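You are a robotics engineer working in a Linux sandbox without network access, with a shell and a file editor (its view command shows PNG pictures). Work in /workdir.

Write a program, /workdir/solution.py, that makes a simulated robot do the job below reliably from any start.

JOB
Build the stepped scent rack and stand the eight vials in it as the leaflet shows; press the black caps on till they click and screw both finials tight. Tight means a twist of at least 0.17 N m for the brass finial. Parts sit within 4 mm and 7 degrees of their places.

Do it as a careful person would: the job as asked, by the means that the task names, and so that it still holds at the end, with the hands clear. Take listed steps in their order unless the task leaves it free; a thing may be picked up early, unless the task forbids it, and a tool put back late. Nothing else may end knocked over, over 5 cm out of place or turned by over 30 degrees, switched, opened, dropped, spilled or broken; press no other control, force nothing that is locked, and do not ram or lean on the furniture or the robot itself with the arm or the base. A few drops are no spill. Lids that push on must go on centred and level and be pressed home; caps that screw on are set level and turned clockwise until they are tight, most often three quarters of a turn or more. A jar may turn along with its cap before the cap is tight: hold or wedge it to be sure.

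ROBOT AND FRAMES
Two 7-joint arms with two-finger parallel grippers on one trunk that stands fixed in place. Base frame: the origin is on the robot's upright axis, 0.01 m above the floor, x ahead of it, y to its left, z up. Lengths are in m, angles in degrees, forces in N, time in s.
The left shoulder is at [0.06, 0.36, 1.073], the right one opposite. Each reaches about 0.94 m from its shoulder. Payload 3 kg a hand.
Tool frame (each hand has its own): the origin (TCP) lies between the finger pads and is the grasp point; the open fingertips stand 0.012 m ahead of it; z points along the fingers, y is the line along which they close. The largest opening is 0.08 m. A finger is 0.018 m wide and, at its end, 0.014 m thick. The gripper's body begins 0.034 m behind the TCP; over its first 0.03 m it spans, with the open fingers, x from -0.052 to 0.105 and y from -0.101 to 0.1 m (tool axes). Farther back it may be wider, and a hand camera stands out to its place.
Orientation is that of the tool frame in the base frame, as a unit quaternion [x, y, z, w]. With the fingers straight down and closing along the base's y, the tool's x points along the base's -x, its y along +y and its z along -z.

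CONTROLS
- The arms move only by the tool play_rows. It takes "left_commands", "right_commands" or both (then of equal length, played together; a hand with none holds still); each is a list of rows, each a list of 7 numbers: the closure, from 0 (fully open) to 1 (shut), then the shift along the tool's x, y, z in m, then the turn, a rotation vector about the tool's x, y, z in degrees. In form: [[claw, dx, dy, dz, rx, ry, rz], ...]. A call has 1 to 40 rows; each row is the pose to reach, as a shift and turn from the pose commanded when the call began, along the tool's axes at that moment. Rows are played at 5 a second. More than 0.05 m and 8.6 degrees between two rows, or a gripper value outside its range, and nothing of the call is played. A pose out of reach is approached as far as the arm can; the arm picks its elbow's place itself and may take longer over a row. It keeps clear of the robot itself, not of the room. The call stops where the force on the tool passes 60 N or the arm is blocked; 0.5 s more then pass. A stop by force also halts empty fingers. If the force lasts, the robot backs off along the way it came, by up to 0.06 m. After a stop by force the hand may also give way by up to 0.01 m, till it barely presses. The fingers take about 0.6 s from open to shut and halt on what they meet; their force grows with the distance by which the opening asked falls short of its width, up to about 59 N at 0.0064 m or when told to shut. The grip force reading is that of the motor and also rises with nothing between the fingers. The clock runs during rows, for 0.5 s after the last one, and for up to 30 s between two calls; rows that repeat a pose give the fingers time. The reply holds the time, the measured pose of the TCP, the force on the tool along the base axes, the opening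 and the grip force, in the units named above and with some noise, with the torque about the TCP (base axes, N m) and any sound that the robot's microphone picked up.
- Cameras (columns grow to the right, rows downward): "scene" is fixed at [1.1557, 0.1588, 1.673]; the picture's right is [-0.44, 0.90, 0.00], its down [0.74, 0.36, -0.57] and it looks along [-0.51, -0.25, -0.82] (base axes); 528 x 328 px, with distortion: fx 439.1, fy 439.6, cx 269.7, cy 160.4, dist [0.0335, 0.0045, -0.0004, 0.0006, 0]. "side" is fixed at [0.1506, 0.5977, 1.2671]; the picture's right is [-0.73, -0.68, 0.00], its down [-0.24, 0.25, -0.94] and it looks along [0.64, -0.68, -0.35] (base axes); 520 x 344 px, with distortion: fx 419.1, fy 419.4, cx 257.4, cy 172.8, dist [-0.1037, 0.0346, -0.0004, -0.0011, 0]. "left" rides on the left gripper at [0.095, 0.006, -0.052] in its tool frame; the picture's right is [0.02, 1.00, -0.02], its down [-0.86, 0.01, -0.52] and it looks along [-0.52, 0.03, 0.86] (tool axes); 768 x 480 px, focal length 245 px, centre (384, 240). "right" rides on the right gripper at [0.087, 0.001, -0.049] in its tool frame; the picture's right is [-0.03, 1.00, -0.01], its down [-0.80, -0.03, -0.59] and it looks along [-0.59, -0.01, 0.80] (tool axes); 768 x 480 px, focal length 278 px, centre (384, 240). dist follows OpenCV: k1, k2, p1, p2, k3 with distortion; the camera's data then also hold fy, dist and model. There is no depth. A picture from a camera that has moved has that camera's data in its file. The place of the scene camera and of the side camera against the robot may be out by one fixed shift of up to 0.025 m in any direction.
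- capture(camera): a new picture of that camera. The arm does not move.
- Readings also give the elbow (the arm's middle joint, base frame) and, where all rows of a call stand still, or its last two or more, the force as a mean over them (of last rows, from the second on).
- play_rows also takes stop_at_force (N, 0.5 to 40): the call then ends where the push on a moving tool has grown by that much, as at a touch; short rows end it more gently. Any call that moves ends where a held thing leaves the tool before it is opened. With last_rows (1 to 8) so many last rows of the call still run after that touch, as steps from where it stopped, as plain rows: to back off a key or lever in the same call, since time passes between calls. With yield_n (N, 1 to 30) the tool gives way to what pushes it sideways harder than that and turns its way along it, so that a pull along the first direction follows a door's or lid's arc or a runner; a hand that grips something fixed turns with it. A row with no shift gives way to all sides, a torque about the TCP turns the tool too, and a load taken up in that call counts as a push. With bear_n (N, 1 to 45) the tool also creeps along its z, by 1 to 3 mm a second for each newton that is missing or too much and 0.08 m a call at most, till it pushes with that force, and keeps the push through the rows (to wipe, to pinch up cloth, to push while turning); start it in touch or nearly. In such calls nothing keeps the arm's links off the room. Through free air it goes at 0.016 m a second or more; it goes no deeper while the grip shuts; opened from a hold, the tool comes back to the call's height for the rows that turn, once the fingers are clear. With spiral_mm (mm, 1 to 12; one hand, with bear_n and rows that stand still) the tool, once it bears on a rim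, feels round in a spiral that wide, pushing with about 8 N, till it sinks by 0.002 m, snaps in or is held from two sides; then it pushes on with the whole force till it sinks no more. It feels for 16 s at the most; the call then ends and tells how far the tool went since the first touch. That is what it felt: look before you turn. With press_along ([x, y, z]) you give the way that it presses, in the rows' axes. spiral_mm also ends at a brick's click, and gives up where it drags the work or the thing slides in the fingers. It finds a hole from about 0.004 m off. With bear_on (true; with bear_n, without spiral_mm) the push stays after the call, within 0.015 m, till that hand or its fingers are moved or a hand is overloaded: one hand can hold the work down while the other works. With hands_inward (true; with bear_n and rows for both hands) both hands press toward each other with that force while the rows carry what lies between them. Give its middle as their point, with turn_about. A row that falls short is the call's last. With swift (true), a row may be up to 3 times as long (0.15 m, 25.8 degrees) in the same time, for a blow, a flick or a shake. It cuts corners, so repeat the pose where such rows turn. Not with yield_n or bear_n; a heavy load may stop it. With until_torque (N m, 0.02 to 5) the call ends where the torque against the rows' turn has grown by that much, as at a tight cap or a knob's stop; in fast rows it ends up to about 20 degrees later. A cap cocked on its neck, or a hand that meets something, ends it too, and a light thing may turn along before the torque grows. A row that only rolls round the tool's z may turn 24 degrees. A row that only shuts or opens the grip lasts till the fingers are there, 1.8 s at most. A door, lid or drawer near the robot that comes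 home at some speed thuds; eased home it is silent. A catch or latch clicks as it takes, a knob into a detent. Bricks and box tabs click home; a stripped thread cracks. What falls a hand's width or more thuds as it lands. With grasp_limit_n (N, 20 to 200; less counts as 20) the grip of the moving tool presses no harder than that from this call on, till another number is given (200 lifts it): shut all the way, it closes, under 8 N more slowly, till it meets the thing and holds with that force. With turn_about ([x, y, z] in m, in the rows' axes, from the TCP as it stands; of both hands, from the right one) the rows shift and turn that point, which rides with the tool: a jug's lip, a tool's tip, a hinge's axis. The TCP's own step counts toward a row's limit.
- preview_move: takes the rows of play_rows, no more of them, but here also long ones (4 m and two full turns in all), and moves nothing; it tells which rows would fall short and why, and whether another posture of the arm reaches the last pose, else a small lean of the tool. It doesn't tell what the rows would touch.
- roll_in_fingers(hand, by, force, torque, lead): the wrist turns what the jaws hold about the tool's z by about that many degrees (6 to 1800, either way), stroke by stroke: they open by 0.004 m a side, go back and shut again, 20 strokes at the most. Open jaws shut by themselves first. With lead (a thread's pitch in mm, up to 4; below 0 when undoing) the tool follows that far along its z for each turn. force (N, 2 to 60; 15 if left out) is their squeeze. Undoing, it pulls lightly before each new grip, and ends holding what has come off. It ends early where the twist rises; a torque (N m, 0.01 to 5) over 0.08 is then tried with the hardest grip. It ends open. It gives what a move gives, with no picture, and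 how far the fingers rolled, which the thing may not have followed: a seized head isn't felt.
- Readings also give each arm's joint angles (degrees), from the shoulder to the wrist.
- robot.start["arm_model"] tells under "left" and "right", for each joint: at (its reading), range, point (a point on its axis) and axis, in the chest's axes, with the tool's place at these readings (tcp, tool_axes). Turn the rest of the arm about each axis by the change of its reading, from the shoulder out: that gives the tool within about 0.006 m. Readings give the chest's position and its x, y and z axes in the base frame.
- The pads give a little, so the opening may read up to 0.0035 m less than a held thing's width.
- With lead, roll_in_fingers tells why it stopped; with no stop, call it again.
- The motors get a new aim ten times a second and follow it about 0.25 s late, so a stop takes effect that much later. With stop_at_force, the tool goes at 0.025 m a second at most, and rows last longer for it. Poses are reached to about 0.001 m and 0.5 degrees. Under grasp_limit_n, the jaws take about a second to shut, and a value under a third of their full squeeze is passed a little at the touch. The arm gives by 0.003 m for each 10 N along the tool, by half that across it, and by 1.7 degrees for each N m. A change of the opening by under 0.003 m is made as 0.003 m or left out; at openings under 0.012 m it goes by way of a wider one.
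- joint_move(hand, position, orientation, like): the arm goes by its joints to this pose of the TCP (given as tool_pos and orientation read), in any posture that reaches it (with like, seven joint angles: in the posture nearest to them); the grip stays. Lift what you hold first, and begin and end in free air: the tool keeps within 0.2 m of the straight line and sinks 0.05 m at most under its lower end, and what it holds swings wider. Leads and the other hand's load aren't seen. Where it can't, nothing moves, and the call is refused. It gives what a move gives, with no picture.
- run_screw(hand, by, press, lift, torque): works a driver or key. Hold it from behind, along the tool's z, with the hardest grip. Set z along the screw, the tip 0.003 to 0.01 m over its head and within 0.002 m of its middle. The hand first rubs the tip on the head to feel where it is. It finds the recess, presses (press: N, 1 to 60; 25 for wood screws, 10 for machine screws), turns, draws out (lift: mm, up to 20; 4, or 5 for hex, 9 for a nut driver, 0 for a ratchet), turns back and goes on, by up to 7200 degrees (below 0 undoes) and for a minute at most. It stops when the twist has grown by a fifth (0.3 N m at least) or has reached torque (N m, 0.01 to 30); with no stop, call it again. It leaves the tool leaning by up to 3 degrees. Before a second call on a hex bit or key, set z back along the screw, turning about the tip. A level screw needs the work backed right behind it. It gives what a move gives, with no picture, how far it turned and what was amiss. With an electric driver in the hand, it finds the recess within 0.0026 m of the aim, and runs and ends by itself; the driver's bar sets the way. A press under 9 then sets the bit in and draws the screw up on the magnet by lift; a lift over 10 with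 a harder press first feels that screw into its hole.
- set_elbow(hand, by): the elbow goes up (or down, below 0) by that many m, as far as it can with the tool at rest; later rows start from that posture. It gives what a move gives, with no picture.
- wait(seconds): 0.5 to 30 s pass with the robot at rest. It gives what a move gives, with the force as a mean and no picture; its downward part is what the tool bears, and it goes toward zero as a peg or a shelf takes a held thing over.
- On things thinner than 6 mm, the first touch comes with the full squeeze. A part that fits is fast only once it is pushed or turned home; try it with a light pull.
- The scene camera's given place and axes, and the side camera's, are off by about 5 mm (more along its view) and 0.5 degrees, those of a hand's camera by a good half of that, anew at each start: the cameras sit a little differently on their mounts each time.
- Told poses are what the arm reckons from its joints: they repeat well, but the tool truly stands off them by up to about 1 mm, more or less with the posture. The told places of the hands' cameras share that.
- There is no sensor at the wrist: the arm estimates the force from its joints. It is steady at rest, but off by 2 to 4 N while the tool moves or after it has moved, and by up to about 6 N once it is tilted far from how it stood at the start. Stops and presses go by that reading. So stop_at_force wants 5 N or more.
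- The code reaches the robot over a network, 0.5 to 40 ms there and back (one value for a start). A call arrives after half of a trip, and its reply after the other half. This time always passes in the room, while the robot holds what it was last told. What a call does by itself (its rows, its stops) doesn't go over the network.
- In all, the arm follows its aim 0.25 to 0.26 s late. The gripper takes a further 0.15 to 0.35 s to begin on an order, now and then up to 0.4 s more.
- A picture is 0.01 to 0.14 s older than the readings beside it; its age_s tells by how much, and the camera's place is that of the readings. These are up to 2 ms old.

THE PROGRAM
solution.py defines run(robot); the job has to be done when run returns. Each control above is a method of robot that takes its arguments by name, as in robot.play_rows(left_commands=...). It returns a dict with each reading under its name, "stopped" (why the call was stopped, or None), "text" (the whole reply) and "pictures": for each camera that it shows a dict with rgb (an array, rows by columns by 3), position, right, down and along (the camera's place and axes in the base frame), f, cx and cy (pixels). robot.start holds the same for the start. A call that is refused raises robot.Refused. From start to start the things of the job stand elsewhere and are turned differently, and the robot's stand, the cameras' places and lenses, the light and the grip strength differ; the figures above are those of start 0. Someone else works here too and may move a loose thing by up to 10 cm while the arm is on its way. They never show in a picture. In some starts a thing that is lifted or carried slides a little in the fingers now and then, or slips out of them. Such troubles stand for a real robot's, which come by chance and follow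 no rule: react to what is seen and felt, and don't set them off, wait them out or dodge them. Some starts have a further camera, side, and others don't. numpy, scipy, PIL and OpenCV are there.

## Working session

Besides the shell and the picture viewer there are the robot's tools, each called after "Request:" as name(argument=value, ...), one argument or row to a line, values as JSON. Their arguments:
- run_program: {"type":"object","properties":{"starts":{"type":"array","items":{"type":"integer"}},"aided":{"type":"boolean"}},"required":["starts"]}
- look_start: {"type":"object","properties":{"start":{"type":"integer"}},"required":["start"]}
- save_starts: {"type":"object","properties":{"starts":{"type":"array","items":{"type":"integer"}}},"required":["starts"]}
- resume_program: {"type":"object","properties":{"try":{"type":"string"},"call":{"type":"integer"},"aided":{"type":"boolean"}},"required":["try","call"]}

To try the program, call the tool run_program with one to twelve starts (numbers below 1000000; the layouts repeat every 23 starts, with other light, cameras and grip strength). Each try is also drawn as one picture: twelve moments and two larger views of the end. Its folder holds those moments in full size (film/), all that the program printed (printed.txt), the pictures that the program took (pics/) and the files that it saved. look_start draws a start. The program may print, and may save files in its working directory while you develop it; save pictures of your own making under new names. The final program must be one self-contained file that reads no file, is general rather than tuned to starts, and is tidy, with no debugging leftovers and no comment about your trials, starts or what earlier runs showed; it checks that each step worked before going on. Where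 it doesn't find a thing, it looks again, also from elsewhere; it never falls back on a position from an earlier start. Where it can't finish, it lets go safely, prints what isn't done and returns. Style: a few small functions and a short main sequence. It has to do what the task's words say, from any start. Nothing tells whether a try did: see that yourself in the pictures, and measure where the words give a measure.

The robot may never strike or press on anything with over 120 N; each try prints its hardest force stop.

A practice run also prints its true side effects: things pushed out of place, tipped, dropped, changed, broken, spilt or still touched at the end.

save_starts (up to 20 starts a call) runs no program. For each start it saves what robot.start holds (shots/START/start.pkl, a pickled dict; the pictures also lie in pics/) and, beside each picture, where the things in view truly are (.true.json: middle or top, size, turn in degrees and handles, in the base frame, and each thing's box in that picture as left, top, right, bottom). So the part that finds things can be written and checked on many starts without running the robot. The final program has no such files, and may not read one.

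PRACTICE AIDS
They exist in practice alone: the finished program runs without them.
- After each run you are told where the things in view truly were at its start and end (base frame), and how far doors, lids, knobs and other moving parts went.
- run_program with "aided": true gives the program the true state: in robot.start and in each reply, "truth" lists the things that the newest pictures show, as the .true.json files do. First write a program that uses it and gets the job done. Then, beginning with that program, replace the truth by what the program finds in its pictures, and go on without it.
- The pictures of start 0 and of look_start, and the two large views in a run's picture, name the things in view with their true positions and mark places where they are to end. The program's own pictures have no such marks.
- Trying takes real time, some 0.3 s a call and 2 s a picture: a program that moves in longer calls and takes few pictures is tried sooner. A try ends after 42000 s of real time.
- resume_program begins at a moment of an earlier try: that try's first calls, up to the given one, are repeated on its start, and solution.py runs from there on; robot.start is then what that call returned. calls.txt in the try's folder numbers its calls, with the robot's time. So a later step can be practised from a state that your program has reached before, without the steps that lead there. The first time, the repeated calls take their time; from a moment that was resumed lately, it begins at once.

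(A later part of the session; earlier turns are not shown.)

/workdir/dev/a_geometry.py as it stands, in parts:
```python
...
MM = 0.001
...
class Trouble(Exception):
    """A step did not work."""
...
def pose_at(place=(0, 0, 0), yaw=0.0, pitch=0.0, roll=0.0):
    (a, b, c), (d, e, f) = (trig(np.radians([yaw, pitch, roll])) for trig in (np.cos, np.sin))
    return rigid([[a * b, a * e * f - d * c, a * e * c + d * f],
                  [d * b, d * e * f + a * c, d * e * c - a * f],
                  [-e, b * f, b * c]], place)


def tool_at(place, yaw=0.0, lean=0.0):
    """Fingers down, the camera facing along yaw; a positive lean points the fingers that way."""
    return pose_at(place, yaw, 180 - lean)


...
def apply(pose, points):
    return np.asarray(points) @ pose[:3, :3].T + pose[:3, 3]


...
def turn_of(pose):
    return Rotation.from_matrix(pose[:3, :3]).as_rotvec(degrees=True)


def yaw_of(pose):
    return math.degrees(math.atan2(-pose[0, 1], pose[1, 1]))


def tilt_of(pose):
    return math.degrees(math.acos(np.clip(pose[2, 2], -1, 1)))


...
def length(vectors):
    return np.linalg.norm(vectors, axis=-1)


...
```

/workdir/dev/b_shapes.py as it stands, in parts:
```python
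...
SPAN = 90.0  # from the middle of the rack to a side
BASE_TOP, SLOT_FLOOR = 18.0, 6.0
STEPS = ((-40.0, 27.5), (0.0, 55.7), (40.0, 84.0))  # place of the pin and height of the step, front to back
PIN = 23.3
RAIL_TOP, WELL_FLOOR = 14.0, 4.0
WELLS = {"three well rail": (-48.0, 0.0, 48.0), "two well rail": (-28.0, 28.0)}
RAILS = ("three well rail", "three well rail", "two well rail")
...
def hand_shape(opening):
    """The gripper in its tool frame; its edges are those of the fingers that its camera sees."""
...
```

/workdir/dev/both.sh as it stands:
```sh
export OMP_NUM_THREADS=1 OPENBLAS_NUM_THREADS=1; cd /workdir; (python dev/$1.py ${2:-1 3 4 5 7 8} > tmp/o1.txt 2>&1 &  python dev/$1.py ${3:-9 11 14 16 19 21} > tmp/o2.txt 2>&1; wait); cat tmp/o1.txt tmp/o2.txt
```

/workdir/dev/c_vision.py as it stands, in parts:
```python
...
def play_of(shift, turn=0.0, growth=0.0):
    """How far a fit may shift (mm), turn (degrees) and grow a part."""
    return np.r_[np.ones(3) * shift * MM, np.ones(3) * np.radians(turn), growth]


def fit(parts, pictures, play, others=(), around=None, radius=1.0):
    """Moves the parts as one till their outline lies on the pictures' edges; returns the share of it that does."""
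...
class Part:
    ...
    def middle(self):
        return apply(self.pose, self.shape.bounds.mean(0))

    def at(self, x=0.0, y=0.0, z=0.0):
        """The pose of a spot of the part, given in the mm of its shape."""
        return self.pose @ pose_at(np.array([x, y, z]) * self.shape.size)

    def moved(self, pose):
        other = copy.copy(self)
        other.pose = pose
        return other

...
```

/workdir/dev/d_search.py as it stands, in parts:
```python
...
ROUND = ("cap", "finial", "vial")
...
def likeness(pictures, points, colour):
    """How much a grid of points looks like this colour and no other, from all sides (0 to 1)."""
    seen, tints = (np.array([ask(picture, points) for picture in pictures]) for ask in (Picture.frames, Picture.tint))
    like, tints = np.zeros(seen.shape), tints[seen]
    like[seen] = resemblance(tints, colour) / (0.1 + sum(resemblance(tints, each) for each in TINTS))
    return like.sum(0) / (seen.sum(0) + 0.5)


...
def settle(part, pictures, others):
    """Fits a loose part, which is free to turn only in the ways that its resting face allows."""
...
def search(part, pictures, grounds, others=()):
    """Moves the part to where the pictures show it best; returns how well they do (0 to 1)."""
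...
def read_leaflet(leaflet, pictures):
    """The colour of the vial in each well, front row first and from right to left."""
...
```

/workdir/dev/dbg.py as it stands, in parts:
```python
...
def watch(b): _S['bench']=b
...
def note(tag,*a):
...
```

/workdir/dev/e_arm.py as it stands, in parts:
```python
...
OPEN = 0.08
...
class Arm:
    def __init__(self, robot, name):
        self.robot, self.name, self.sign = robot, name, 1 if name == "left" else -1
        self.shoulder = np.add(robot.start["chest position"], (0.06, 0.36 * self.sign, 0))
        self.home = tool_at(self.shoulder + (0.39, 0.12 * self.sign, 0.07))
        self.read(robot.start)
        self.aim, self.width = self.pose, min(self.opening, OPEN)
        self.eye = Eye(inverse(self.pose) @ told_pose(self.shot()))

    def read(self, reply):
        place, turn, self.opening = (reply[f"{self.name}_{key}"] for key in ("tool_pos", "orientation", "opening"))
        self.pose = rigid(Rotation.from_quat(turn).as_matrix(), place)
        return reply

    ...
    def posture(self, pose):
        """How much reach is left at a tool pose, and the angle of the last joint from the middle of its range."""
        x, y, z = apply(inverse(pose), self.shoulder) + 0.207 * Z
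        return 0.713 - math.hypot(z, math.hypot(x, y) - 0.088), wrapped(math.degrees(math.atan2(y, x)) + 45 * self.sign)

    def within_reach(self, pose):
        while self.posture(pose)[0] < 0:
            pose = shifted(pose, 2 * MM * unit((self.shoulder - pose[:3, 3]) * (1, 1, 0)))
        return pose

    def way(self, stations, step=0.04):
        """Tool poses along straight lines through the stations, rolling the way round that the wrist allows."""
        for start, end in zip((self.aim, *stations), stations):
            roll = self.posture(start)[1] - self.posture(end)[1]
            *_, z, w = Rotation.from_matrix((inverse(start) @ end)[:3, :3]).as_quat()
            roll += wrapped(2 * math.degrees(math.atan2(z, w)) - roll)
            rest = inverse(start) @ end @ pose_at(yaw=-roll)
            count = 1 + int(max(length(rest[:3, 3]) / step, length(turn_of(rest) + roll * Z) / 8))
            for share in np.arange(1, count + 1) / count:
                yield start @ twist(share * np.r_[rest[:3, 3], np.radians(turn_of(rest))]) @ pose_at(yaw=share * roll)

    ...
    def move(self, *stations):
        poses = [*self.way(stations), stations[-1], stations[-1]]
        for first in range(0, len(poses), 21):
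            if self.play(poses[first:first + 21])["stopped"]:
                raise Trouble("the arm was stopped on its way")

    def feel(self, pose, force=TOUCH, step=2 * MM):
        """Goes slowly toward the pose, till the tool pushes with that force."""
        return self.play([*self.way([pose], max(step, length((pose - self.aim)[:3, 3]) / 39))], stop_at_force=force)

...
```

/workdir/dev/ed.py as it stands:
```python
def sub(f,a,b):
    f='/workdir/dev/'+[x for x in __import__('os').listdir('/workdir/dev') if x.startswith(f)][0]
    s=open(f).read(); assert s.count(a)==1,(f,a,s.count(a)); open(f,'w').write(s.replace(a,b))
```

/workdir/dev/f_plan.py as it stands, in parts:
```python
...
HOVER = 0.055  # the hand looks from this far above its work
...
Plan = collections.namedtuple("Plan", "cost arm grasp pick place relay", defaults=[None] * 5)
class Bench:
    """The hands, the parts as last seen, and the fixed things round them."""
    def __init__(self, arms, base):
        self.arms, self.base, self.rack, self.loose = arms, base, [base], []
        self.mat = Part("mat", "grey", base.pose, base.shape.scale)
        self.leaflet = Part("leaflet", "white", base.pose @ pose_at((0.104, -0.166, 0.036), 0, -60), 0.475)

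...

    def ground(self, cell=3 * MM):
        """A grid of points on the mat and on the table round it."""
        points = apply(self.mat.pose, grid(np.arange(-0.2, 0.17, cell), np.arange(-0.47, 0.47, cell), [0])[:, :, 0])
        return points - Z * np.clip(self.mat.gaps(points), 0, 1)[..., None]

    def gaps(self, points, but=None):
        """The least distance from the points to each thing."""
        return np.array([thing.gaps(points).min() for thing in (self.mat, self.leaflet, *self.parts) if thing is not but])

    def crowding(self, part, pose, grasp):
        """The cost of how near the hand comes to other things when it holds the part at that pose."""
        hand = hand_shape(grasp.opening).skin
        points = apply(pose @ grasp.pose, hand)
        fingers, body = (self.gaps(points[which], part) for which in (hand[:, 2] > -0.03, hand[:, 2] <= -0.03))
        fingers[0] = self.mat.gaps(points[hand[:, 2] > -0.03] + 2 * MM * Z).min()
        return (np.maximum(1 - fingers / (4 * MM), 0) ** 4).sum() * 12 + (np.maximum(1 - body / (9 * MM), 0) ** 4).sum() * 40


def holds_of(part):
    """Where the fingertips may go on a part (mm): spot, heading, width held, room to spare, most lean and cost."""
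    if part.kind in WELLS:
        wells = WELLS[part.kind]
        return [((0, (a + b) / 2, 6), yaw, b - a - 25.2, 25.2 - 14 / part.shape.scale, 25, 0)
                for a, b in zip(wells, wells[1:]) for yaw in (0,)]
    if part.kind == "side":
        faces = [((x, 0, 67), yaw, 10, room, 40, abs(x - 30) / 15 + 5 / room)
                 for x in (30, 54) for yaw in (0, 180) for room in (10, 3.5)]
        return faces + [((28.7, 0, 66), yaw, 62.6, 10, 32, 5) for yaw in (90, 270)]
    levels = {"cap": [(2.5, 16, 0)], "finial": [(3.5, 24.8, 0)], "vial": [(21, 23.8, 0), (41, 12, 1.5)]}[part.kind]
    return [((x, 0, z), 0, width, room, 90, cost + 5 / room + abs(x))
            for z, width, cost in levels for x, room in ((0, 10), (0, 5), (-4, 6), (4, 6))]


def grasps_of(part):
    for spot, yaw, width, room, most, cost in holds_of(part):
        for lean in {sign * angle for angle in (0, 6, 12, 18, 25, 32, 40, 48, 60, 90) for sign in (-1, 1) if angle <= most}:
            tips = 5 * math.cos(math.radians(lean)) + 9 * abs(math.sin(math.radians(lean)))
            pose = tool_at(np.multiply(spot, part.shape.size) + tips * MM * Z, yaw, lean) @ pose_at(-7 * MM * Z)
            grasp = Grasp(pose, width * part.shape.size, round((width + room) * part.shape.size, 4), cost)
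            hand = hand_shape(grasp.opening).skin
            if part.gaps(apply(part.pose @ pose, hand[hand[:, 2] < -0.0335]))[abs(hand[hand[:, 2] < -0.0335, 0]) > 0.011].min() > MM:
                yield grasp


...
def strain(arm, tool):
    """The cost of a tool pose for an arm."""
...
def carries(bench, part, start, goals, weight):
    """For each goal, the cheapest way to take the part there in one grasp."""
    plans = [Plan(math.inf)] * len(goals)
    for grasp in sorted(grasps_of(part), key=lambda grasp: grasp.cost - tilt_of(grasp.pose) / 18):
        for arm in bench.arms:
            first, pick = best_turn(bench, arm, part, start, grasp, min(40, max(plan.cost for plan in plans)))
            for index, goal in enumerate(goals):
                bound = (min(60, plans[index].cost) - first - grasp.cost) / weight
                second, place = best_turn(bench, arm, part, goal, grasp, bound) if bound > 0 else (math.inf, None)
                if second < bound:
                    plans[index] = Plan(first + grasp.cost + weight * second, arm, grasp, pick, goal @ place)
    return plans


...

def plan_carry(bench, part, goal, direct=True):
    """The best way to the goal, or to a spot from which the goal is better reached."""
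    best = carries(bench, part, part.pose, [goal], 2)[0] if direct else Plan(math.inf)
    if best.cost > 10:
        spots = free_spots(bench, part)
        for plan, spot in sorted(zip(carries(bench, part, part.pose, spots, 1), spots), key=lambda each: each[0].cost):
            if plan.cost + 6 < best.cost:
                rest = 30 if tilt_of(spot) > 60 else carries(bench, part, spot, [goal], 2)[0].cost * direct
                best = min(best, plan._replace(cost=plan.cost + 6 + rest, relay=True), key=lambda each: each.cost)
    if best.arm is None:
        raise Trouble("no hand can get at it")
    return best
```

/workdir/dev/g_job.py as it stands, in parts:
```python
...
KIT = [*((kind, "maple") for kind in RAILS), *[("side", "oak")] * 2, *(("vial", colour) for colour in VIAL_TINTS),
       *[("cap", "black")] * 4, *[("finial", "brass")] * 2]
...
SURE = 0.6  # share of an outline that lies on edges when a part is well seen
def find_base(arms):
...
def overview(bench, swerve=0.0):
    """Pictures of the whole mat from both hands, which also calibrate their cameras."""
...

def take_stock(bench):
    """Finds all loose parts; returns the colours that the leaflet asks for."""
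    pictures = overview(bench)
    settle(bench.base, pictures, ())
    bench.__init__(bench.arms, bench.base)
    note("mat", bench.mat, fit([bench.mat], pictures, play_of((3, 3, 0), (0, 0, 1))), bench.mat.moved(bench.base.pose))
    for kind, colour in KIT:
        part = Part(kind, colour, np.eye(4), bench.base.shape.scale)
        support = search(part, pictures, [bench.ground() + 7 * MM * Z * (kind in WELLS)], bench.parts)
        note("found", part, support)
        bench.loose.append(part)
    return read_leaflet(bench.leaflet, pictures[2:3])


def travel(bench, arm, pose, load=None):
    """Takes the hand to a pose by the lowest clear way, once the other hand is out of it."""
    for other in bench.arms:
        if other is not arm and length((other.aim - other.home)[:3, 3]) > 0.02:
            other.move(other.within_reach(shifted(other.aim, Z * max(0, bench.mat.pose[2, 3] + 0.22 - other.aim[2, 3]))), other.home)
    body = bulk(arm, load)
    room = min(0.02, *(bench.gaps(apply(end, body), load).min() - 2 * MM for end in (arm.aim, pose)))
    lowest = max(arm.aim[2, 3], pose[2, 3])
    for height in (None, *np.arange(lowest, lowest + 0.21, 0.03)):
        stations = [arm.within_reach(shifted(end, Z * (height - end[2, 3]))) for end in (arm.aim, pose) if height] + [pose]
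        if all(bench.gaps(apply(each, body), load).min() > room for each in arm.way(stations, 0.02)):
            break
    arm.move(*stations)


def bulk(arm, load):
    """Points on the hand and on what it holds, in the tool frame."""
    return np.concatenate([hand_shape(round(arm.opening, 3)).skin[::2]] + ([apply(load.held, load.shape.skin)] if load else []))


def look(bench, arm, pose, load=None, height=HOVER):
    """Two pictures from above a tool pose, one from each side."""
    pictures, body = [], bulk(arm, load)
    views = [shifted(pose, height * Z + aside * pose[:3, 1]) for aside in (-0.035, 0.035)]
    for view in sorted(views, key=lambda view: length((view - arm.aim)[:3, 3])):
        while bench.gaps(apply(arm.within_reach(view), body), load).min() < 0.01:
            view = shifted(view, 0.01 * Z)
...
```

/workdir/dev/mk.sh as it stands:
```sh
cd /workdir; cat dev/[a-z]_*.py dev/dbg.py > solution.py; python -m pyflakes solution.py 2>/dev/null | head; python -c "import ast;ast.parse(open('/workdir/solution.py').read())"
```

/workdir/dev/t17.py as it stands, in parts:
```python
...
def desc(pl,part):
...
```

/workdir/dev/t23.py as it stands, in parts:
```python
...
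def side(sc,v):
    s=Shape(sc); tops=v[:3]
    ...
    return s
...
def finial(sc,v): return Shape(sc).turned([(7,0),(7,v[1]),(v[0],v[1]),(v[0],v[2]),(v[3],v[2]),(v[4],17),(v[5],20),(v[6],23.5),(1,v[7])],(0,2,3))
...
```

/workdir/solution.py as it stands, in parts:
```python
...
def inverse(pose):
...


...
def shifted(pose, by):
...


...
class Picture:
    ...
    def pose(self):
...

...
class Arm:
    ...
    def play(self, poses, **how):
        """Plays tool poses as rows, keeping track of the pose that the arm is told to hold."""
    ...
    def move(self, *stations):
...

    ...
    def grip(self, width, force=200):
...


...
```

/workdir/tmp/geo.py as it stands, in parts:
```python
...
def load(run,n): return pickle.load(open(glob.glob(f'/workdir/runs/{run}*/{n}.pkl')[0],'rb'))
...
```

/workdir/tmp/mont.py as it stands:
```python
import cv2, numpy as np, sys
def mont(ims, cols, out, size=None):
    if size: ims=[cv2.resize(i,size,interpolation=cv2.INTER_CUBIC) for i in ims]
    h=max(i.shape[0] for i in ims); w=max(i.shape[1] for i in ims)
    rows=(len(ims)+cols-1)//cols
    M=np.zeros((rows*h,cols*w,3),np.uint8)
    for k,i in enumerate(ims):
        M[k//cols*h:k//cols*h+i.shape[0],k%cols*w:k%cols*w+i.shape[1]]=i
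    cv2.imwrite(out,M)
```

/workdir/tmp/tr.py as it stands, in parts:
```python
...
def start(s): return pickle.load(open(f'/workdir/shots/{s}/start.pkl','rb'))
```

View /workdir/tmp/a.png

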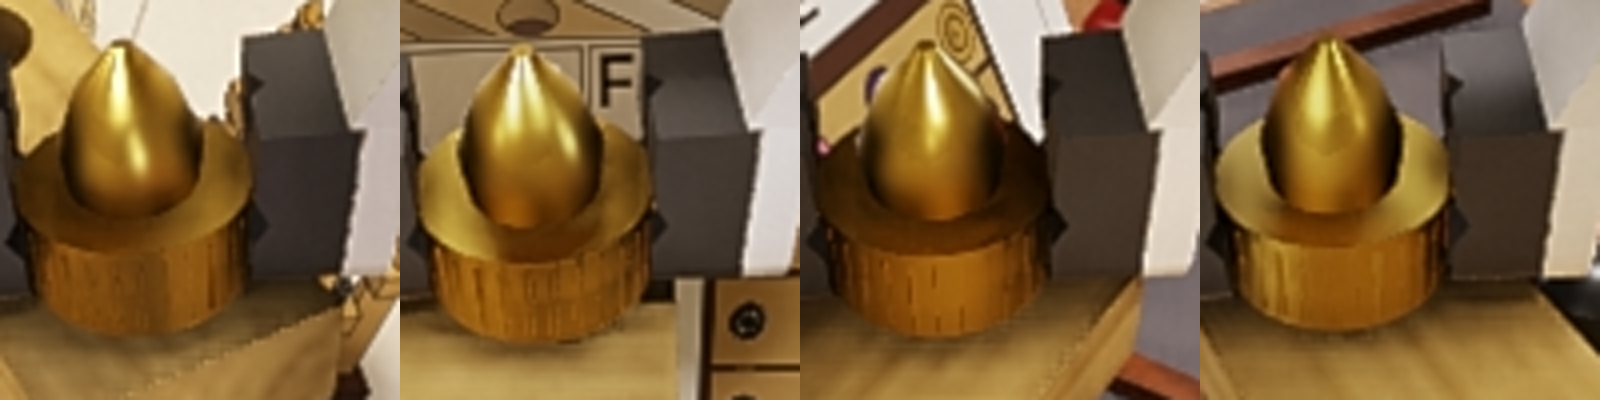

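```bash
cd /workdir
cat dev/t17.py; cat > dev/t24.py <<'E'
from devlib import *
class A(Arm):
    def __init__(s,sg,ch): s.sign=sg; s.shoulder=np.add(ch,(0.06,.36*sg,0))
for s in range(23):
    d=f'/workdir/shots/{s if s!=13 else 36}'
    if not os.path.exists(d): print(s,'none'); continue
    st=pickle.load(open(d+'/start.pkl','rb')); S={}
    for f in glob.glob(d+'/pics/*.true.json'):
        j=json.load(open(f)); j=j if isinstance(j,list) else j.get('things',j)
        for k in j:
            if 'side' in k['name']: S[tuple(k['centre'])]=k
    S=sorted(S.values(),key=lambda k:k['centre'][1]); k=S[0]; sc=k['size'][2]/.107
    yaw=np.mean([q['yaw'] for q in S])-90
    f=f'/workdir/tmp/base{s}.pkl'
    if os.path.exists(f): B,sc=pickle.load(open(f,'rb'))
    else: B=pose_at(np.array(k['centre'])-Z*.0535*sc,yaw)@pose_at((0,-.16*sc,0))
    out=[]
    for y in (-90,90):
        T=B@tool_at(np.array([40,y,6+84+14+3.5+6])*sc*MM+.012*Z)
        out.append(round(max(A(sg,st['chest position']).posture(T)[0] for sg in (1,-1))*1000))
    print(s,(B[:3,3]*1000).round(),round(yaw_of(B)),out,end=' |\n' if s%2 else ' | ')
E
cd dev; python t24.py
```

```text
exec(open('/workdir/dev/devlib.py').read())
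class Rb:
    def __init__(s,k): s.start=pickle.load(open(f'/workdir/shots/{k}/start.pkl','rb'))
    def capture(s,camera): return s.start
def desc(pl,part):
    a=part.pose@pl.pick@pl.grasp.pose; b=pl.place@pl.grasp.pose
    return '%s%s %.0f[w%.0f %.0f/%.0f>%.0f/%.0f]'%(pl.arm.name[0].upper(),'*' if pl.relay else '',pl.cost,pl.grasp.opening*1000,yaw_of(a),180-tilt_of(a),yaw_of(b),180-tilt_of(b))
for s in map(int,sys.argv[1:]):
    P=load_parts(s)[:-1]; rb=Rb(s); B=Bench([Arm(rb,'right'),Arm(rb,'left')],P[0]); B.loose=P[1:]; b=B.base
    for p in B.loose:
        if tilt_of(p.pose)<6: p.pose=pose_at(p.pose[:3,3],yaw_of(p.pose))
    goals=[('side',b.at(0,y,6)) for y in (-90,90)]+[(RAILS[i],b.at(STEPS[i][0],0,6+STEPS[i][1])) for i in (0,1)]+[('cap',b.at(STEPS[i][0],y,20+STEPS[i][1])) for i in (0,1) for y in (-90,90)]+[(RAILS[2],b.at(40,0,89.8))]+[('finial',b.at(40,y,103.8)) for y in (-90,90)]+[('vial',b.at(STEPS[i][0],y,10+STEPS[i][1])) for i in (2,1,0) for y in WELLS[RAILS[i]]]
    out=''; t=time.time(); last=None
    for kind,G in goals:
        part=[p for p in B.loose if p.kind==kind][0]
        if kind!=last: out+=' '+kind[:3]+':'; last=kind
        for k in range(4):
            try: pl=plan_carry(B,part,G)
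            except Trouble: out+=' FAIL'; break
            if pl.cost>5: out+=' '+desc(pl,part)
            else: out+=' '+pl.arm.name[0]
            part.pose=pl.place
            if not pl.relay: break
        part.pose=G; B.loose.remove(part); B.rack.append(part)
    print(s,out,'%.0fs'%(time.time()-t),flush=True)
0 [793. -80. 818.] 6 [-8, -41] | 1 [ 749. -262.  821.] -5 [76, 38] |
2 [ 713. -290.  834.] -3 [107, 81] | 3 [ 753. -100.  836.] 1 [41, -16] |
4 [ 791. -171.  834.] 6 [9, -14] | 5 [856.  -8. 836.] 7 [-90, -73] |
6 [ 747. -219.  829.] 3 [63, 39] | 7 [ 769. -124.  822.] 2 [31, -14] |
8 [ 813. -331.  818.] -3 [10, -5] | 9 [ 724. -280.  834.] 0 [91, 74] |
10 [ 732. -290.  823.] -2 [89, 65] | 11 [ 799. -202.  827.] 3 [10, -18] |
12 [ 700. -140.  826.] 2 [100, 51] | 13 [ 737. -304.  822.] -7 [93, 61] |
14 [ 697. -281.  820.] 0 [122, 101] | 15 [ 739. -218.  835.] 2 [73, 45] |
16 [836. -32. 825.] 5 [-61, -65] | 17 [ 790. -283.  819.] 1 [29, 15] |
18 [ 693. -257.  832.] -2 [126, 94] | 19 [ 784. -353.  838.] -6 [39, 21] |
20 [ 681. -314.  831.] -8 [146, 111] | 21 [ 786. -112.  836.] 5 [5, -33] |
22 [ 761. -319.  836.] 1 [51, 45] | 
```

```bash
cd /workdir && cat > dev/x4.py <<'E'
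def run(robot):
    A=Arm(robot,'right'); T=A.pose.copy(); A.width=.034
    import pickle
    F=pose_at(T[:3,3]-Z*(12+3.4+1.0)*MM,-25)  # finial's final origin
    lean=32; tips=5*math.cos(math.radians(lean))+9*math.sin(math.radians(lean))
    G=tool_at(Z*(2+tips)*MM,0,lean)@pose_at(-7*MM*Z)
    arc=[F@pose_at(yaw=y)@G for y in range(45,-46,-5)]
    A.move(shifted(T,.02*Z),shifted(arc[0],.02*Z),arc[0])
    for k in range(9):
        A.grip(0); r0=A.play([A.aim]*2)
        r1=A.play(arc[1:],until_torque=.2); here=A.pose.copy(); A.aim=F@pose_at(yaw=yaw_of(inverse(F)@A.pose))@G if r1['stopped'] else A.aim
        r2=A.play([A.aim]*3)
        A.width=.034; r3=A.play([A.aim]*3)
        print(k,r3['time'],round(yaw_of(inverse(F)@here)),((here-A.aim)[:3,3]*1000).round(1),[r['right_moment'][2] for r in (r0,r1,r2,r3)],np.round(r2['right_wrist_force'],0),np.round(r3['right_wrist_force'],0),r1.get('heard',''),(r1['stopped'] or '')[:150 if k<5 else 30])
        A.play([p for p in arc[::-1] if yaw_of(inverse(F)@p)>yaw_of(inverse(F)@here)]+[arc[0]]); print('   back',((A.pose-arc[0])[:3,3]*1000).round(1))
E
cat dev/[a-f]_*.py dev/x4.py > solution.py
```

```text
(no output)
```

Request:
resume_program(
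  try="014_start12",
  call=261,
)

```text
start 12: the program ran to its end; ended at 643 s after 56 calls; force stops 0; side effects: none; picture: runs/016_start12/film.png
truly, at the start (base frame, m): stepped side middle [0.695, 0.017, 0.879], turned 92.0 degrees; stepped side middle [0.693, 0.068, 0.879], turned 92.0 degrees; three well rail middle [0.684, -0.375, 0.84], turned 90.0 degrees; red essence vial middle [0.691, 0.185, 0.852], turned -120.0 degrees; green essence vial middle [0.636, 0.095, 0.852], turned 60.0 degrees; teal essence vial middle [0.67, 0.115, 0.852], turned 95.0 degrees; three well rail middle [0.738, -0.406, 0.84], turned 90.0 degrees; orange essence vial middle [0.724, 0.168, 0.852], turned -144.0 degrees; yellow essence vial middle [0.619, 0.139, 0.852], turned 140.0 degrees; blue essence vial middle [0.757, 0.106, 0.852], turned -71.0 degrees; two well rail middle [0.59, -0.397, 0.84], turned 76.0 degrees; pink essence vial middle [0.559, 0.172, 0.852], turned -24.0 degrees; purple essence vial middle [0.595, 0.096, 0.852], turned -175.0 degrees; black pin cap middle [0.556, -0.052, 0.834], turned -56.0 degrees; black pin cap middle [0.608, -0.086, 0.834], turned -174.0 degrees; black pin cap middle [0.598, -0.007, 0.834], turned 67.0 degrees
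truly, at the end (base frame, m): stepped side middle [0.7, -0.05, 0.885], turned -87.0 degrees; stepped side middle [0.708, -0.226, 0.885], turned -87.0 degrees; three well rail middle [0.704, -0.138, 0.894], turned 93.0 degrees; red essence vial middle [0.691, 0.185, 0.852], turned -120.0 degrees; green essence vial middle [0.636, 0.095, 0.852], turned 60.0 degrees; teal essence vial middle [0.67, 0.115, 0.852], turned 95.0 degrees; three well rail middle [0.665, -0.14, 0.867], turned 93.0 degrees; orange essence vial middle [0.724, 0.168, 0.852], turned -144.0 degrees; yellow essence vial middle [0.619, 0.139, 0.852], turned 140.0 degrees; blue essence vial middle [0.757, 0.106, 0.852], turned -71.0 degrees; two well rail middle [0.742, -0.136, 0.921], turned 93.0 degrees; pink essence vial middle [0.56, 0.172, 0.852], turned -24.0 degrees; purple essence vial middle [0.595, 0.096, 0.852], turned -175.0 degrees; black pin cap middle [0.669, -0.228, 0.881], turned -50.0 degrees; black pin cap middle [0.708, -0.226, 0.909], turned -155.0 degrees; black pin cap middle [0.661, -0.052, 0.881], turned 99.0 degrees
0 570.2 -45 [-0.3 -0.4  0.1] [-0.04, -0.01, -0.12, -0.12] [-2. -4. -1.] [-0. -3. -1.]  
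   back [ 0.3 -0.3  0.3]
1 583.3 -45 [ 0.1 -0.2  0.1] [-0.11, -0.08, -0.09, -0.03] [-3. -1. -0.] [-2. -1. -0.]  
   back [-0.1 -0.  -0. ]
2 596.3 -45 [-0.1  0.2 -0. ] [0.06, -0.05, -0.07, -0.06] [-3. -1. -1.] [-2. -0. -1.]  
   back [ 0.3 -0.2 -0.6]
3 608.2 -1 [ 0.1 -0.2 -0.1] [-0.12, -0.14, -0.1, -0.06] [-1. -1. -0.] [-2. -1. -0.]  stopped in row 10 (right hand): the torque grew by the amount asked; the commanded pose is now the measured one
   back [ 0.4 -0.3  0.2]
4 616.5 36 [-0.  -0.2 -0.1] [-0.1, -0.11, -0.08, -0.05] [-1. -1.  0.] [-1. -1.  0.]  stopped in row 3 (right hand): the torque grew by the amount asked; the commanded pose is now the measured one
   back [-0.2 -0.7  0.3]
5 623.1 41 [-0.1 -0.4  0.2] [0.04, -0.14, -0.13, -0.08] [-1. -1.  0.] [-1. -1.  0.]  stopped in row 3 (right hand):
   back [-0.2 -0.5  0.4]
6 629.5 42 [-0.1 -0.3  0.3] [0.01, -0.19, -0.06, -0.03] [ 0. -1.  0.] [-0. -1.  0.]  stopped in row 2 (right hand):
   back [-0.  -0.7  0.5]
7 635.8 42 [0.1 0.1 0.2] [-0.02, -0.24, -0.1, -0.05] [-1. -2.  0.] [-1. -1.  0.]  stopped in row 2 (right hand):
   back [ 0.1 -0.1  0.5]
8 642.3 42 [0.1 0.2 0.3] [0.03, -0.25, -0.07, -0.06] [-1. -1. -0.] [-1. -2. -0.]  stopped in row 2 (right hand):
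   back [-0.  -0.5  0.5]
```

```bash
cd /workdir
python - <<'E'
import sys; sys.path.insert(0,'/workdir/dev')
from ed import sub
s=open('dev/g_job.py').read()
head=s[:s.index("def take_stock")]
body='''def take_stock(bench):
    """Finds all loose parts; returns the colours that the leaflet asks for."""
    pictures = overview(bench)
    settle(bench.base, pictures, ())
    bench.lay_out()
    for kind, colour in KIT:
        part = Part(kind, colour, np.eye(4), bench.base.shape.scale)
        support = search(part, pictures, bench.grounds(part), bench.parts)
        note("found", part, support)
        bench.loose.append(part)
    return read_leaflet(bench.leaflet, pictures[2:3])


def park(bench, arm):
    if length((arm.aim - arm.home)[:3, 3]) > 0.02:
        arm.move(arm.above(max(0, bench.mat.pose[2, 3] + 0.22 - arm.aim[2, 3])), arm.home)


def travel(bench, arm, pose):
    """Takes the hand to a pose by the lowest clear way, once the other hand is out of it."""
    for other in bench.arms:
        if other is not arm:
            park(bench, other)
    room = min(0.02, *(bench.clearance(arm, end) - 2 * MM for end in (arm.aim, pose)))
    lowest = max(arm.aim[2, 3], pose[2, 3])
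    for height in (None, *np.arange(lowest, lowest + 0.21, 0.03)):
        stations = [arm.within_reach(shifted(end, Z * (height - end[2, 3]))) for end in (arm.aim, pose) if height] + [pose]
        if all(bench.clearance(arm, each) > room for each in arm.way(stations, 0.02)):
            break
    arm.move(*stations)


def look(bench, arm, pose, height=HOVER):
    """Two pictures from above a tool pose, one from each side."""
    pictures, views = [], [shifted(pose, height * Z + aside * pose[:3, 1]) for aside in (-0.035, 0.035)]
    for view in sorted(views, key=lambda view: length((view - arm.aim)[:3, 3])):
        while bench.clearance(arm, arm.within_reach(view)) < 0.01:
            view = shifted(view, 0.01 * Z)
        travel(bench, arm, arm.within_reach(view))
        pictures.append(arm.picture())
    return pictures


def find_again(bench, part, pictures):
    """Places a part anew from close pictures; where they miss it, it is sought on the whole bench."""
    trial, others = part.moved(part.pose), [other for other in bench.parts if other is not part]
    support = settle(trial, pictures, others)
    note("settled", trial, support, part)
    if support > SURE + 0.05 and likeness(pictures, apply(trial.pose, trial.shape.skin)[None], part.colour).mean() > 0.1:
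        part.pose = trial.pose
        return
    for swerve in (None, 12, -12):
        pictures = pictures if swerve is None else overview(bench, swerve)
        support = search(trial, pictures, bench.grounds(part), others)
        note("sought", trial, support, part)
        if support > SURE:
            part.pose = trial.pose
            return
    raise Trouble("it is not seen")


class Seat:
    """Where a part goes: down by a depth from one or two mouths, each a spot on a part of the rack."""

    def __init__(self, depth, *mouths):
        self.mouths, self.depth = mouths, depth * mouths[0][0].shape.size

    def pose(self, bench, pictures=()):
        mouths, everything = [], bench.parts
        if pictures:
            support = fit(bench.rack, pictures, play_of((2, 2, 0.7), (0, 0, 1)), everything)
            note("rack", bench.base, support)
        for part, spot in self.mouths:
            local, others = part.moved(part.pose), [other for other in everything if other is not part]
            if pictures:
                support = fit([local], pictures, play_of((1, 1, 0.3)), others, part.at(*spot)[:3, 3], 0.062 if part is bench.base else 0.025)
                note("mouth", local, support, part)
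            mouths.append(local.at(*spot)[:3, 3])
        x, y, _ = mouths[-1] - mouths[0]
        return pose_at(np.mean(mouths, 0) - self.depth * Z, math.degrees(math.atan2(-x, y)) if y else yaw_of(bench.base.pose))


def check_seated(bench, arm, part, seat, proud=0.0):
    """Looks whether the part sits level in its seat, or proud of it by no more than is allowed."""
    arm.width = OPEN
    pictures = look(bench, arm, arm.aim, 0.02)
    goal = seat.pose(bench, pictures)
    support = settle(part, pictures, bench.parts)
    note("placed", part, support, part.moved(goal))
    x, y, z = part.middle - part.moved(goal).middle
    if support < 0.45 or math.hypot(x, y) > 3 * MM or z > proud + 2 * MM or tilt_of(part.pose) > 6:
        raise Trouble("it does not sit in its place")


# ---------------------------------------------------------------- handling

HOPS = [np.zeros(3)] + [pose_at(yaw=yaw)[:3, 0] * radius * MM for radius, yaws in (
    (1.1, (0, 180, 90, 270)), (1.7, (45, 225, 135, 315)), (2.3, (0, 180))) for yaw in yaws]
PROUD = {"cap": 2 * MM, "finial": 5.6 * MM}  # how far above its seat a part rests before it is fastened
TIGHT = 0.2  # N m


def lower(arm, pose, slack, hops):
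    """Lowers the tool to a pose by touch; where it is caught early, it hops aside and tries again."""
    for index, hop in enumerate(hops):
        if index:
            arm.move(shifted(arm.aim, 2 * MM * Z), shifted(pose, hop + Z * (arm.aim[2, 3] - pose[2, 3] + 2 * MM)))
        reply = arm.feel(shifted(pose, hop), step=3 * MM)
        note("lower", index, (arm.pose - pose)[:3, 3] / MM, reply)
        if arm.pose[2, 3] - pose[2, 3] < slack:
            return True
    return False


def approach(bench, part, goal):
    """Plans a carry and brings the hand over the part, till a close look bears the plan out."""
    for _ in range(5):
        plan, before = plan_carry(bench, part, goal), part.pose
        note("plan", plan, part)
        plan.arm.width = OPEN
        find_again(bench, part, look(bench, plan.arm, part.pose @ plan.pick @ plan.grasp.pose))
        change = inverse(before) @ part.pose
        if length(change[:3, 3]) < 5 * MM and length(turn_of(change)) < 8:
            return plan
    raise Trouble("it does not stay in one place")


def pick(bench, part, plan):
    arm, grasp, tool = plan.arm, plan.grasp, part.pose @ plan.pick @ plan.grasp.pose
    bench.tried.append(tool)
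    arm.width = grasp.opening
    travel(bench, arm, shifted(tool, 0.035 * Z))
    if not lower(arm, tool, 2.5 * MM, HOPS[:5]):
        raise Trouble("the fingers do not get round it")
    arm.grip(0, 30 if part.kind == "vial" else 200)
    note("grip", round(arm.opening / MM, 1), round(grasp.width / MM, 1))
    if not -4 * MM < arm.opening - grasp.width < 1.5 * MM:
        raise Trouble("the fingers do not hold it")
    x, _, z = (inverse(arm.pose) @ tool)[:3, 3]
    arm.load, part.held = part, pose_at((x, 0, z)) @ inverse(grasp.pose)
    arm.move(arm.above(0.03))


def look_with_load(bench, arm, place, height):
    """Pictures of where the load is to go, which also show whether it has slid in the fingers."""
    part = arm.load
    pictures = look(bench, arm, place @ inverse(part.held), height)
    kept, slid, views = part.moved(part.held), part.moved(part.held), [copy.copy(picture) for picture in pictures]
    for view in views:
        view.told, view.tool = view.eye.mount, np.eye(4)
    support = fit([kept], views, play_of((0.15, 0.7, 0.5), 0.2), around=np.zeros(3))
    note("held", kept, support, part.moved(part.held))
    better = [fit([slid], views, play_of((3, 1, 4), (0.5, 7, 0.5)), around=np.zeros(3)) for _ in range(2)][-1]
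    if better > support + 0.04:
        note("slid", slid, better, part.moved(part.held))
    part.held = slid.pose if better > support + 0.04 else kept.pose
    for picture in pictures:
        picture.load = part.moved(picture.tool @ part.held)
    return pictures


def set_down(bench, arm, place, depth=0.0, proud=0.0):
    """Lowers the load to a place that lies a depth under its mouth; returns whether it got there."""
    tool = place @ inverse(arm.load.held)
    travel(bench, arm, shifted(tool, (depth + 0.02) * Z))
    arm.move(shifted(tool, (depth + 4 * MM) * Z))
    return lower(arm, shifted(tool, -3 * MM * Z), 3 * MM + min(proud + 4 * MM, (proud + depth) / 2 or 1), HOPS if depth else HOPS[:1])


def release(arm, room=0.008):
    if arm.load and arm.opening > 3 * MM:
        arm.load.pose = arm.pose @ arm.load.held
    arm.load = None
    arm.grip(min(OPEN, arm.opening + room))
    arm.move(arm.above(0.035))


def put_back(bench, arm):
    """Frees a hand after a failed step: what it still holds goes back to where it was taken from."""
    if arm.load and arm.opening > 3 * MM:
        arm.move(arm.above(0.03))
        look_with_load(bench, arm, arm.load.taken, 0.03)
        set_down(bench, arm, arm.load.taken)
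    if arm.width == 0 or bench.clearance(arm, arm.aim) < 0.01:
        release(arm)


def insert(bench, arm, seat, turn):
    """Puts the load into its seat, looking anew whenever it does not go in."""
    for _ in range(3):
        pictures = look_with_load(bench, arm, seat.pose(bench) @ turn, seat.depth + 0.03)
        if set_down(bench, arm, seat.pose(bench, pictures) @ turn, seat.depth, PROUD.get(arm.load.kind, 0)):
            return
        arm.move(arm.above(0.02))
    raise Trouble("it does not go into its place")


def press_home(arm):
    for force in (12, 20, 30, 40):
        reply = arm.feel(shifted(arm.aim, -0.02 * Z), force)
        note("press", force, reply)
        if "snap" in reply["text"] or "click" in reply["text"]:
            return


def carry(bench, part, seat):
    """Takes the part to its seat, by way of free spots where one grasp will not do; returns the hand."""
    for _ in range(4):
        goal = seat and seat.pose(bench)
        plan = approach(bench, part, goal)
        part.taken = part.pose @ plan.pick
        pick(bench, part, plan)
        if plan.relay:
            look_with_load(bench, plan.arm, plan.place, 0.03)
            set_down(bench, plan.arm, plan.place)
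        else:
            insert(bench, plan.arm, seat, inverse(goal) @ plan.place)
            if part.kind == "cap":
                press_home(plan.arm)
        release(plan.arm, plan.grasp.opening - plan.arm.opening)
        if not (plan.relay and seat):
            return plan.arm
    raise Trouble("no hand gets it to its place")


def tighten(bench, part, seat):
    """Screws a finial down stroke by stroke, till it holds against the twist that is asked for."""
    seated = part.moved(pose_at(np.r_[part.pose[:2, 3], seat.pose(bench)[2, 3]]))
    part.pose = seated.pose
    arm, grasp, stroke = plan_stroke(bench, part)
    note("stroke", arm.name, len(stroke), round(yaw_of(stroke[0])), round(180 - tilt_of(stroke[0])))
    arm.width = grasp.opening
    travel(bench, arm, shifted(stroke[0], 0.035 * Z))
    if not lower(arm, stroke[0], 2.5 * MM, HOPS[:1]):
        raise Trouble("the fingers do not get round it")
    for count in range(4 + 400 // len(stroke)):
        arm.grip(0)
        if abs(arm.opening - grasp.width) > 4 * MM:
            raise Trouble("the fingers do not hold it")
        stopped, twist_held = arm.play(stroke[1:-1], until_torque=TIGHT)["stopped"], 0
        index = int(np.argmin([length(turn_of(inverse(pose) @ arm.pose)) for pose in stroke[:-1]]))
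        if stopped:
            twist_held = arm.play([stroke[index], *[stroke[index + 1]] * 3])[f"{arm.name}_moment"][2]
            arm.width = grasp.opening
            twist_held -= arm.play([arm.aim] * 3)[f"{arm.name}_moment"][2]
            note("twist", count, index, round(twist_held, 2), stopped[30:70])
        if twist_held > TIGHT:
            arm.move(arm.above(0.035))
            return arm
        arm.width = grasp.opening
        arm.play([arm.aim, *stroke[index::-1]])
    raise Trouble("it does not get tight")


def mount(bench, kind, seat, colour=None):
    """Fits a loose part of that kind into the seat, starting over where a step fails."""
    for _ in range(5):
        choice = [part for part in bench.loose if part.kind == kind and colour in (None, part.colour)]
        part = min(choice, key=lambda part: effort(bench, part, seat.pose(bench)))
        note("==", part.name)
        try:
            for burden in bench.burdens(part):
                carry(bench, burden, None)
            check_seated(bench, carry(bench, part, seat), part, seat, PROUD["finial"] * (kind == "finial"))
            if kind == "finial":
                check_seated(bench, tighten(bench, part, seat), part, seat)
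        except Trouble as trouble:
            note("TROUBLE", f"{part.name}: {trouble}")
            for arm in bench.arms:
                put_back(bench, arm)
        else:
            part.pose = seat.pose(bench)
            bench.loose.remove(part)
            bench.rack.append(part)
            return part
    raise Trouble(f"the {part.name} is not in its place")


def build(bench, colours):
    sides = [mount(bench, "side", Seat(BASE_TOP - SLOT_FLOOR, (bench.base, (0, y, BASE_TOP)))) for y in (-SPAN, SPAN)]
    pins = [[(side, (x, 0, top + PIN)) for side in sides] for x, top in STEPS]
    rails = [mount(bench, RAILS[step], Seat(PIN, *pins[step])) for step in (0, 1)]
    for pin in pins[0] + pins[1]:
        mount(bench, "cap", Seat(PIN - RAIL_TOP, pin))
    rails.append(mount(bench, RAILS[2], Seat(PIN, *pins[2])))
    for pin in pins[2]:
        mount(bench, "finial", Seat(PIN - RAIL_TOP, pin))
    wells = [(rail, (0, y, RAIL_TOP)) for rail in rails for y in WELLS[rail.kind]]
    for well, colour in sorted(zip(wells, colours), key=lambda each: -rails.index(each[0][0])):
        mount(bench, "vial", Seat(RAIL_TOP - WELL_FLOOR, well), colour)


def run(robot):
    arms = [Arm(robot, "right"), Arm(robot, "left")]
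    bench = Bench(arms, find_base(arms))
    watch(bench)
    build(bench, take_stock(bench))
    for arm in arms:
        park(bench, arm)
    note("DONE")
'''
open('dev/g_job.py','w').write(head+body)
sub('e_',"self.aim, self.width = self.pose, min(self.opening, OPEN)","self.aim, self.width, self.load = self.pose, min(self.opening, OPEN), None")
sub('e_',"""    def way(self""","""    def above(self, height):
        return self.within_reach(shifted(self.aim, height * Z))

    def way(self""")
sub('e_',"""            if self.play(poses[first:first + 21])["stopped"]:
                raise Trouble("the arm was stopped on its way")""","""            stopped = self.play(poses[first:first + 21])["stopped"]
            if stopped:
                raise Trouble(stopped)""")
sub('f_',"""        self.arms, self.base, self.rack, self.loose = arms, base, [base], []
        self.mat = Part("mat", "grey", base.pose, base.shape.scale)
        self.leaflet = Part("leaflet", "white", base.pose @""","""        self.arms, self.base, self.rack, self.loose, self.tried = arms, base, [base], [], []
        self.lay_out()

    def lay_out(self):
        self.mat = Part("mat", "grey", self.base.pose, self.base.shape.scale)
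        self.leaflet = Part("leaflet", "white", self.base.pose @""")
sub('f_',"""    def ground(self, cell=3 * MM):
        \"\"\"A grid of points on the mat and on the table round it.\"\"\"""","""    def grounds(self, part, cell=3 * MM):
        \"\"\"A grid of points at which the part may rest, on the mat and on the table round it.\"\"\"""")
sub('f_',"return points - Z * np.clip(self.mat.gaps(points), 0, 1)[..., None]","return [points - Z * np.clip(self.mat.gaps(points), 0, 1)[..., None] + 7 * MM * Z * (part.kind in WELLS)]")
sub('f_',"""    def crowding(""","""    def clearance(self, arm, pose):
        \"\"\"The least distance from the hand and its load at a tool pose to anything else.\"\"\"
        points = [hand_shape(round(max(arm.opening, arm.width), 3)).skin[::2]]
        points += [apply(arm.load.held, arm.load.shape.skin)] if arm.load else []
        return self.gaps(apply(pose, np.concatenate(points)), arm.load).min()

    def burdens(self, part):
        \"\"\"The loose parts that rest on this one.\"\"\"
        skin = apply(part.pose, part.shape.skin)
        return [other for other in self.loose if other.middle[2] > part.middle[2] + 2 * MM
                and other.gaps(skin + 8 * MM * Z).min() < min(0, other.gaps(skin).min()) - 1.5 * MM]

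    def crowding(""")
sub('f_',"""        return (np.maximum(1 - fingers / (4 * MM), 0) ** 4).sum() * 12 + (np.maximum(1 - body / (9 * MM), 0) ** 4).sum() * 40
""","""        repeats = sum(abs(inverse(tool) @ pose @ grasp.pose - np.eye(4)).sum(0) @ (1, 1, 1, 200) < 1 for tool in self.tried)
        return (np.maximum(1 - fingers / (4 * MM), 0) ** 4 * 12 + np.maximum(1 - body / (9 * MM), 0) ** 4 * 40).sum() + 4 * repeats
""")
sub('f_',"25.2 - 14 / part.shape.scale, 25, 0)","25.2 - 14 / part.shape.scale, 40, 0)")
sub('f_',"""def plan_carry(bench, part, goal, direct=True):
    \"\"\"The best way to the goal, or to a spot from which the goal is better reached.\"\"\"
    best = carries(bench, part, part.pose, [goal], 2)[0] if direct else Plan(math.inf)""","""def effort(bench, part, goal):
    return 100 * len(bench.burdens(part)) + min(99, carries(bench, part, part.pose, [goal], 2)[0].cost)


def plan_carry(bench, part, goal):
    \"\"\"The best way to the goal or to a spot from which it is better reached; with no goal, to any spot.\"\"\"
    direct = goal is not None and not (part.kind in ROUND and tilt_of(part.pose) > 5)
    best = carries(bench, part, part.pose, [goal], 2)[0] if direct else Plan(math.inf)""")
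sub('f_',"rest = 30 if tilt_of(spot) > 60 else carries(bench, part, spot, [goal], 2)[0].cost * direct","rest = 0 if goal is None else 30 if tilt_of(spot) > 60 else carries(bench, part, spot, [goal], 2)[0].cost")
s=open('dev/f_plan.py').read().rstrip()+'''


def plan_stroke(bench, part):
    """The hand, the grasp and the tool poses of the longest clockwise stroke round a seated finial."""
    options = []
    for grasp, arm in itertools.product(grasps_of(part, holds_of(part)[:1]), bench.arms):
        poses = [part.pose @ pose_at(yaw=-7.5 * step) for step in range(48)]
        clear = [strain(arm, pose @ grasp.pose) < 9 and arm.posture(pose @ grasp.pose)[0] > 0.012 for pose in poses]
        handicap = (180 - tilt_of(grasp.pose)) / 8
        if min(sum(clear), 26) - handicap > max((option[0] for option in options), default=0):
            clear = [good and bench.crowding(part, pose, grasp) < 2 for good, pose in zip(clear, poses)]
            for good, steps in itertools.groupby(range(96), lambda step: clear[step % 48]):
                steps = list(steps)
                steps = steps[max(0, len(steps) // 2 - 13):][:26]
                stroke = [shifted(poses[step % 48] @ grasp.pose, Z * (steps[0] - step) * MM / 48) for step in steps]
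                options += [(len(steps) - handicap, arm, grasp, stroke)] * (good and len(steps) > 5)
    if not options:
        raise Trouble("no hand can turn it")
    return max(options, key=lambda option: option[0])[1:]


'''
open('dev/f_plan.py','w').write(s)
sub('f_',"""def grasps_of(part):
    for spot, yaw, width, room, most, cost in holds_of(part):
        for lean in {sign * angle for angle in (0, 6, 12, 18, 25, 32, 40, 48, 60, 90) for sign in (-1, 1) if angle <= most}:""","""def grasps_of(part, holds):
    for spot, yaw, width, room, most, cost in holds:
        for lean in [0] + [sign * angle for angle in (6, 12, 18, 25, 32, 40, 48, 60, 90) for sign in (-1, 1) if angle <= most]:""")
sub('f_',"sorted(grasps_of(part), key","sorted(grasps_of(part, holds_of(part)), key")
sub('t17',"""        part=[p for p in B.loose if p.kind==kind][0]
""","""        part=min([p for p in B.loose if p.kind==kind][:1 if kind=='vial' else 9],key=lambda p:effort(B,p,G))
        for bu in B.burdens(part):
            try: pl=plan_carry(B,bu,None); out+=' BURDEN '+bu.name+desc(pl,bu); bu.pose=pl.place
            except Trouble: out+=' BURDENFAIL '+bu.name
""")
sub('t17',"""        part.pose=G; B.loose""","""        part.pose=G
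        if kind=='finial':
            t0=time.time(); a,g,st=plan_stroke(B,part); out+=' S(%s %d %.0f/%.0f %.0fs)'%(a.name[0],len(st),yaw_of(st[0]),180-tilt_of(st[0]),time.time()-t0)
        B.loose""")
E
bash dev/mk.sh; time bash dev/both.sh t17 "5 21 3 8" "16 9 7 19"
```

```text
Still running in the background as job /tmp/bash_jobs.1000/8d320e8aa1f2 (pid 3741).
```

```bash
cd /workdir; cat tmp/o1.txt tmp/o2.txt
```

```text
5  sid: FAIL L* 16[w19 -173/0>7/0] L 7[w19 7/25>7/25] thr: r R 7[w31 10/25>7/25] cap: r l r L 6[w24 30/18>-23/18] two: R 21[w38 -175/40>-173/40] fin: R 11[w32 15/32>22/32] S(r 12 59/48 0s) L 7[w32 0/25>-23/25] S(l 14 29/48 0s) via: L* 18[w31 -0/0>-23/0] R 12[w31 37/32>22/32] L 11[w31 -15/32>-23/32] L* 12[w31 -15/0>-23/0] R 6[w27 37/18>22/18] R 8[w27 30/25>7/25] L 5[w27 -15/18>-8/18] L 9[w20 -15/25>-23/25] l l 340s
21  sid: r L 7[w19 -175/18>5/18] thr: r r cap: r r r R 6[w25 0/18>20/18] two: r fin: r S(r 23 95/25 1s) r S(r 16 80/25 1s) via: r R 9[w21 45/25>20/25] R 8[w28 60/25>20/25] r l r r l 197s
Traceback (most recent call last):
  File "/workdir/dev/t17.py", line 29, in <module>
    t0=time.time(); a,g,st=plan_stroke(B,part); out+=' S(%s %d %.0f/%.0f %.0fs)'%(a.name[0],len(st),yaw_of(st[0]),180-tilt_of(st[0]),time.time()-t0)
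                           ~~~~~~~~~~~^^^^^^^^
  File "/workdir/dev/f_plan.py", line 162, in plan_stroke
    options += [(len(steps) - handicap, arm, grasp, stroke)] * (good and len(steps) > 5)
               ~~~~~~~~~~~~~~~~~~~~~~~~~~~~~~~~~~~~~~~~~~~~~~^~~~~~~~~~~~~~~~~~~~~~~~~~~
TypeError: can't multiply sequence by non-int of type 'numpy.bool'
```

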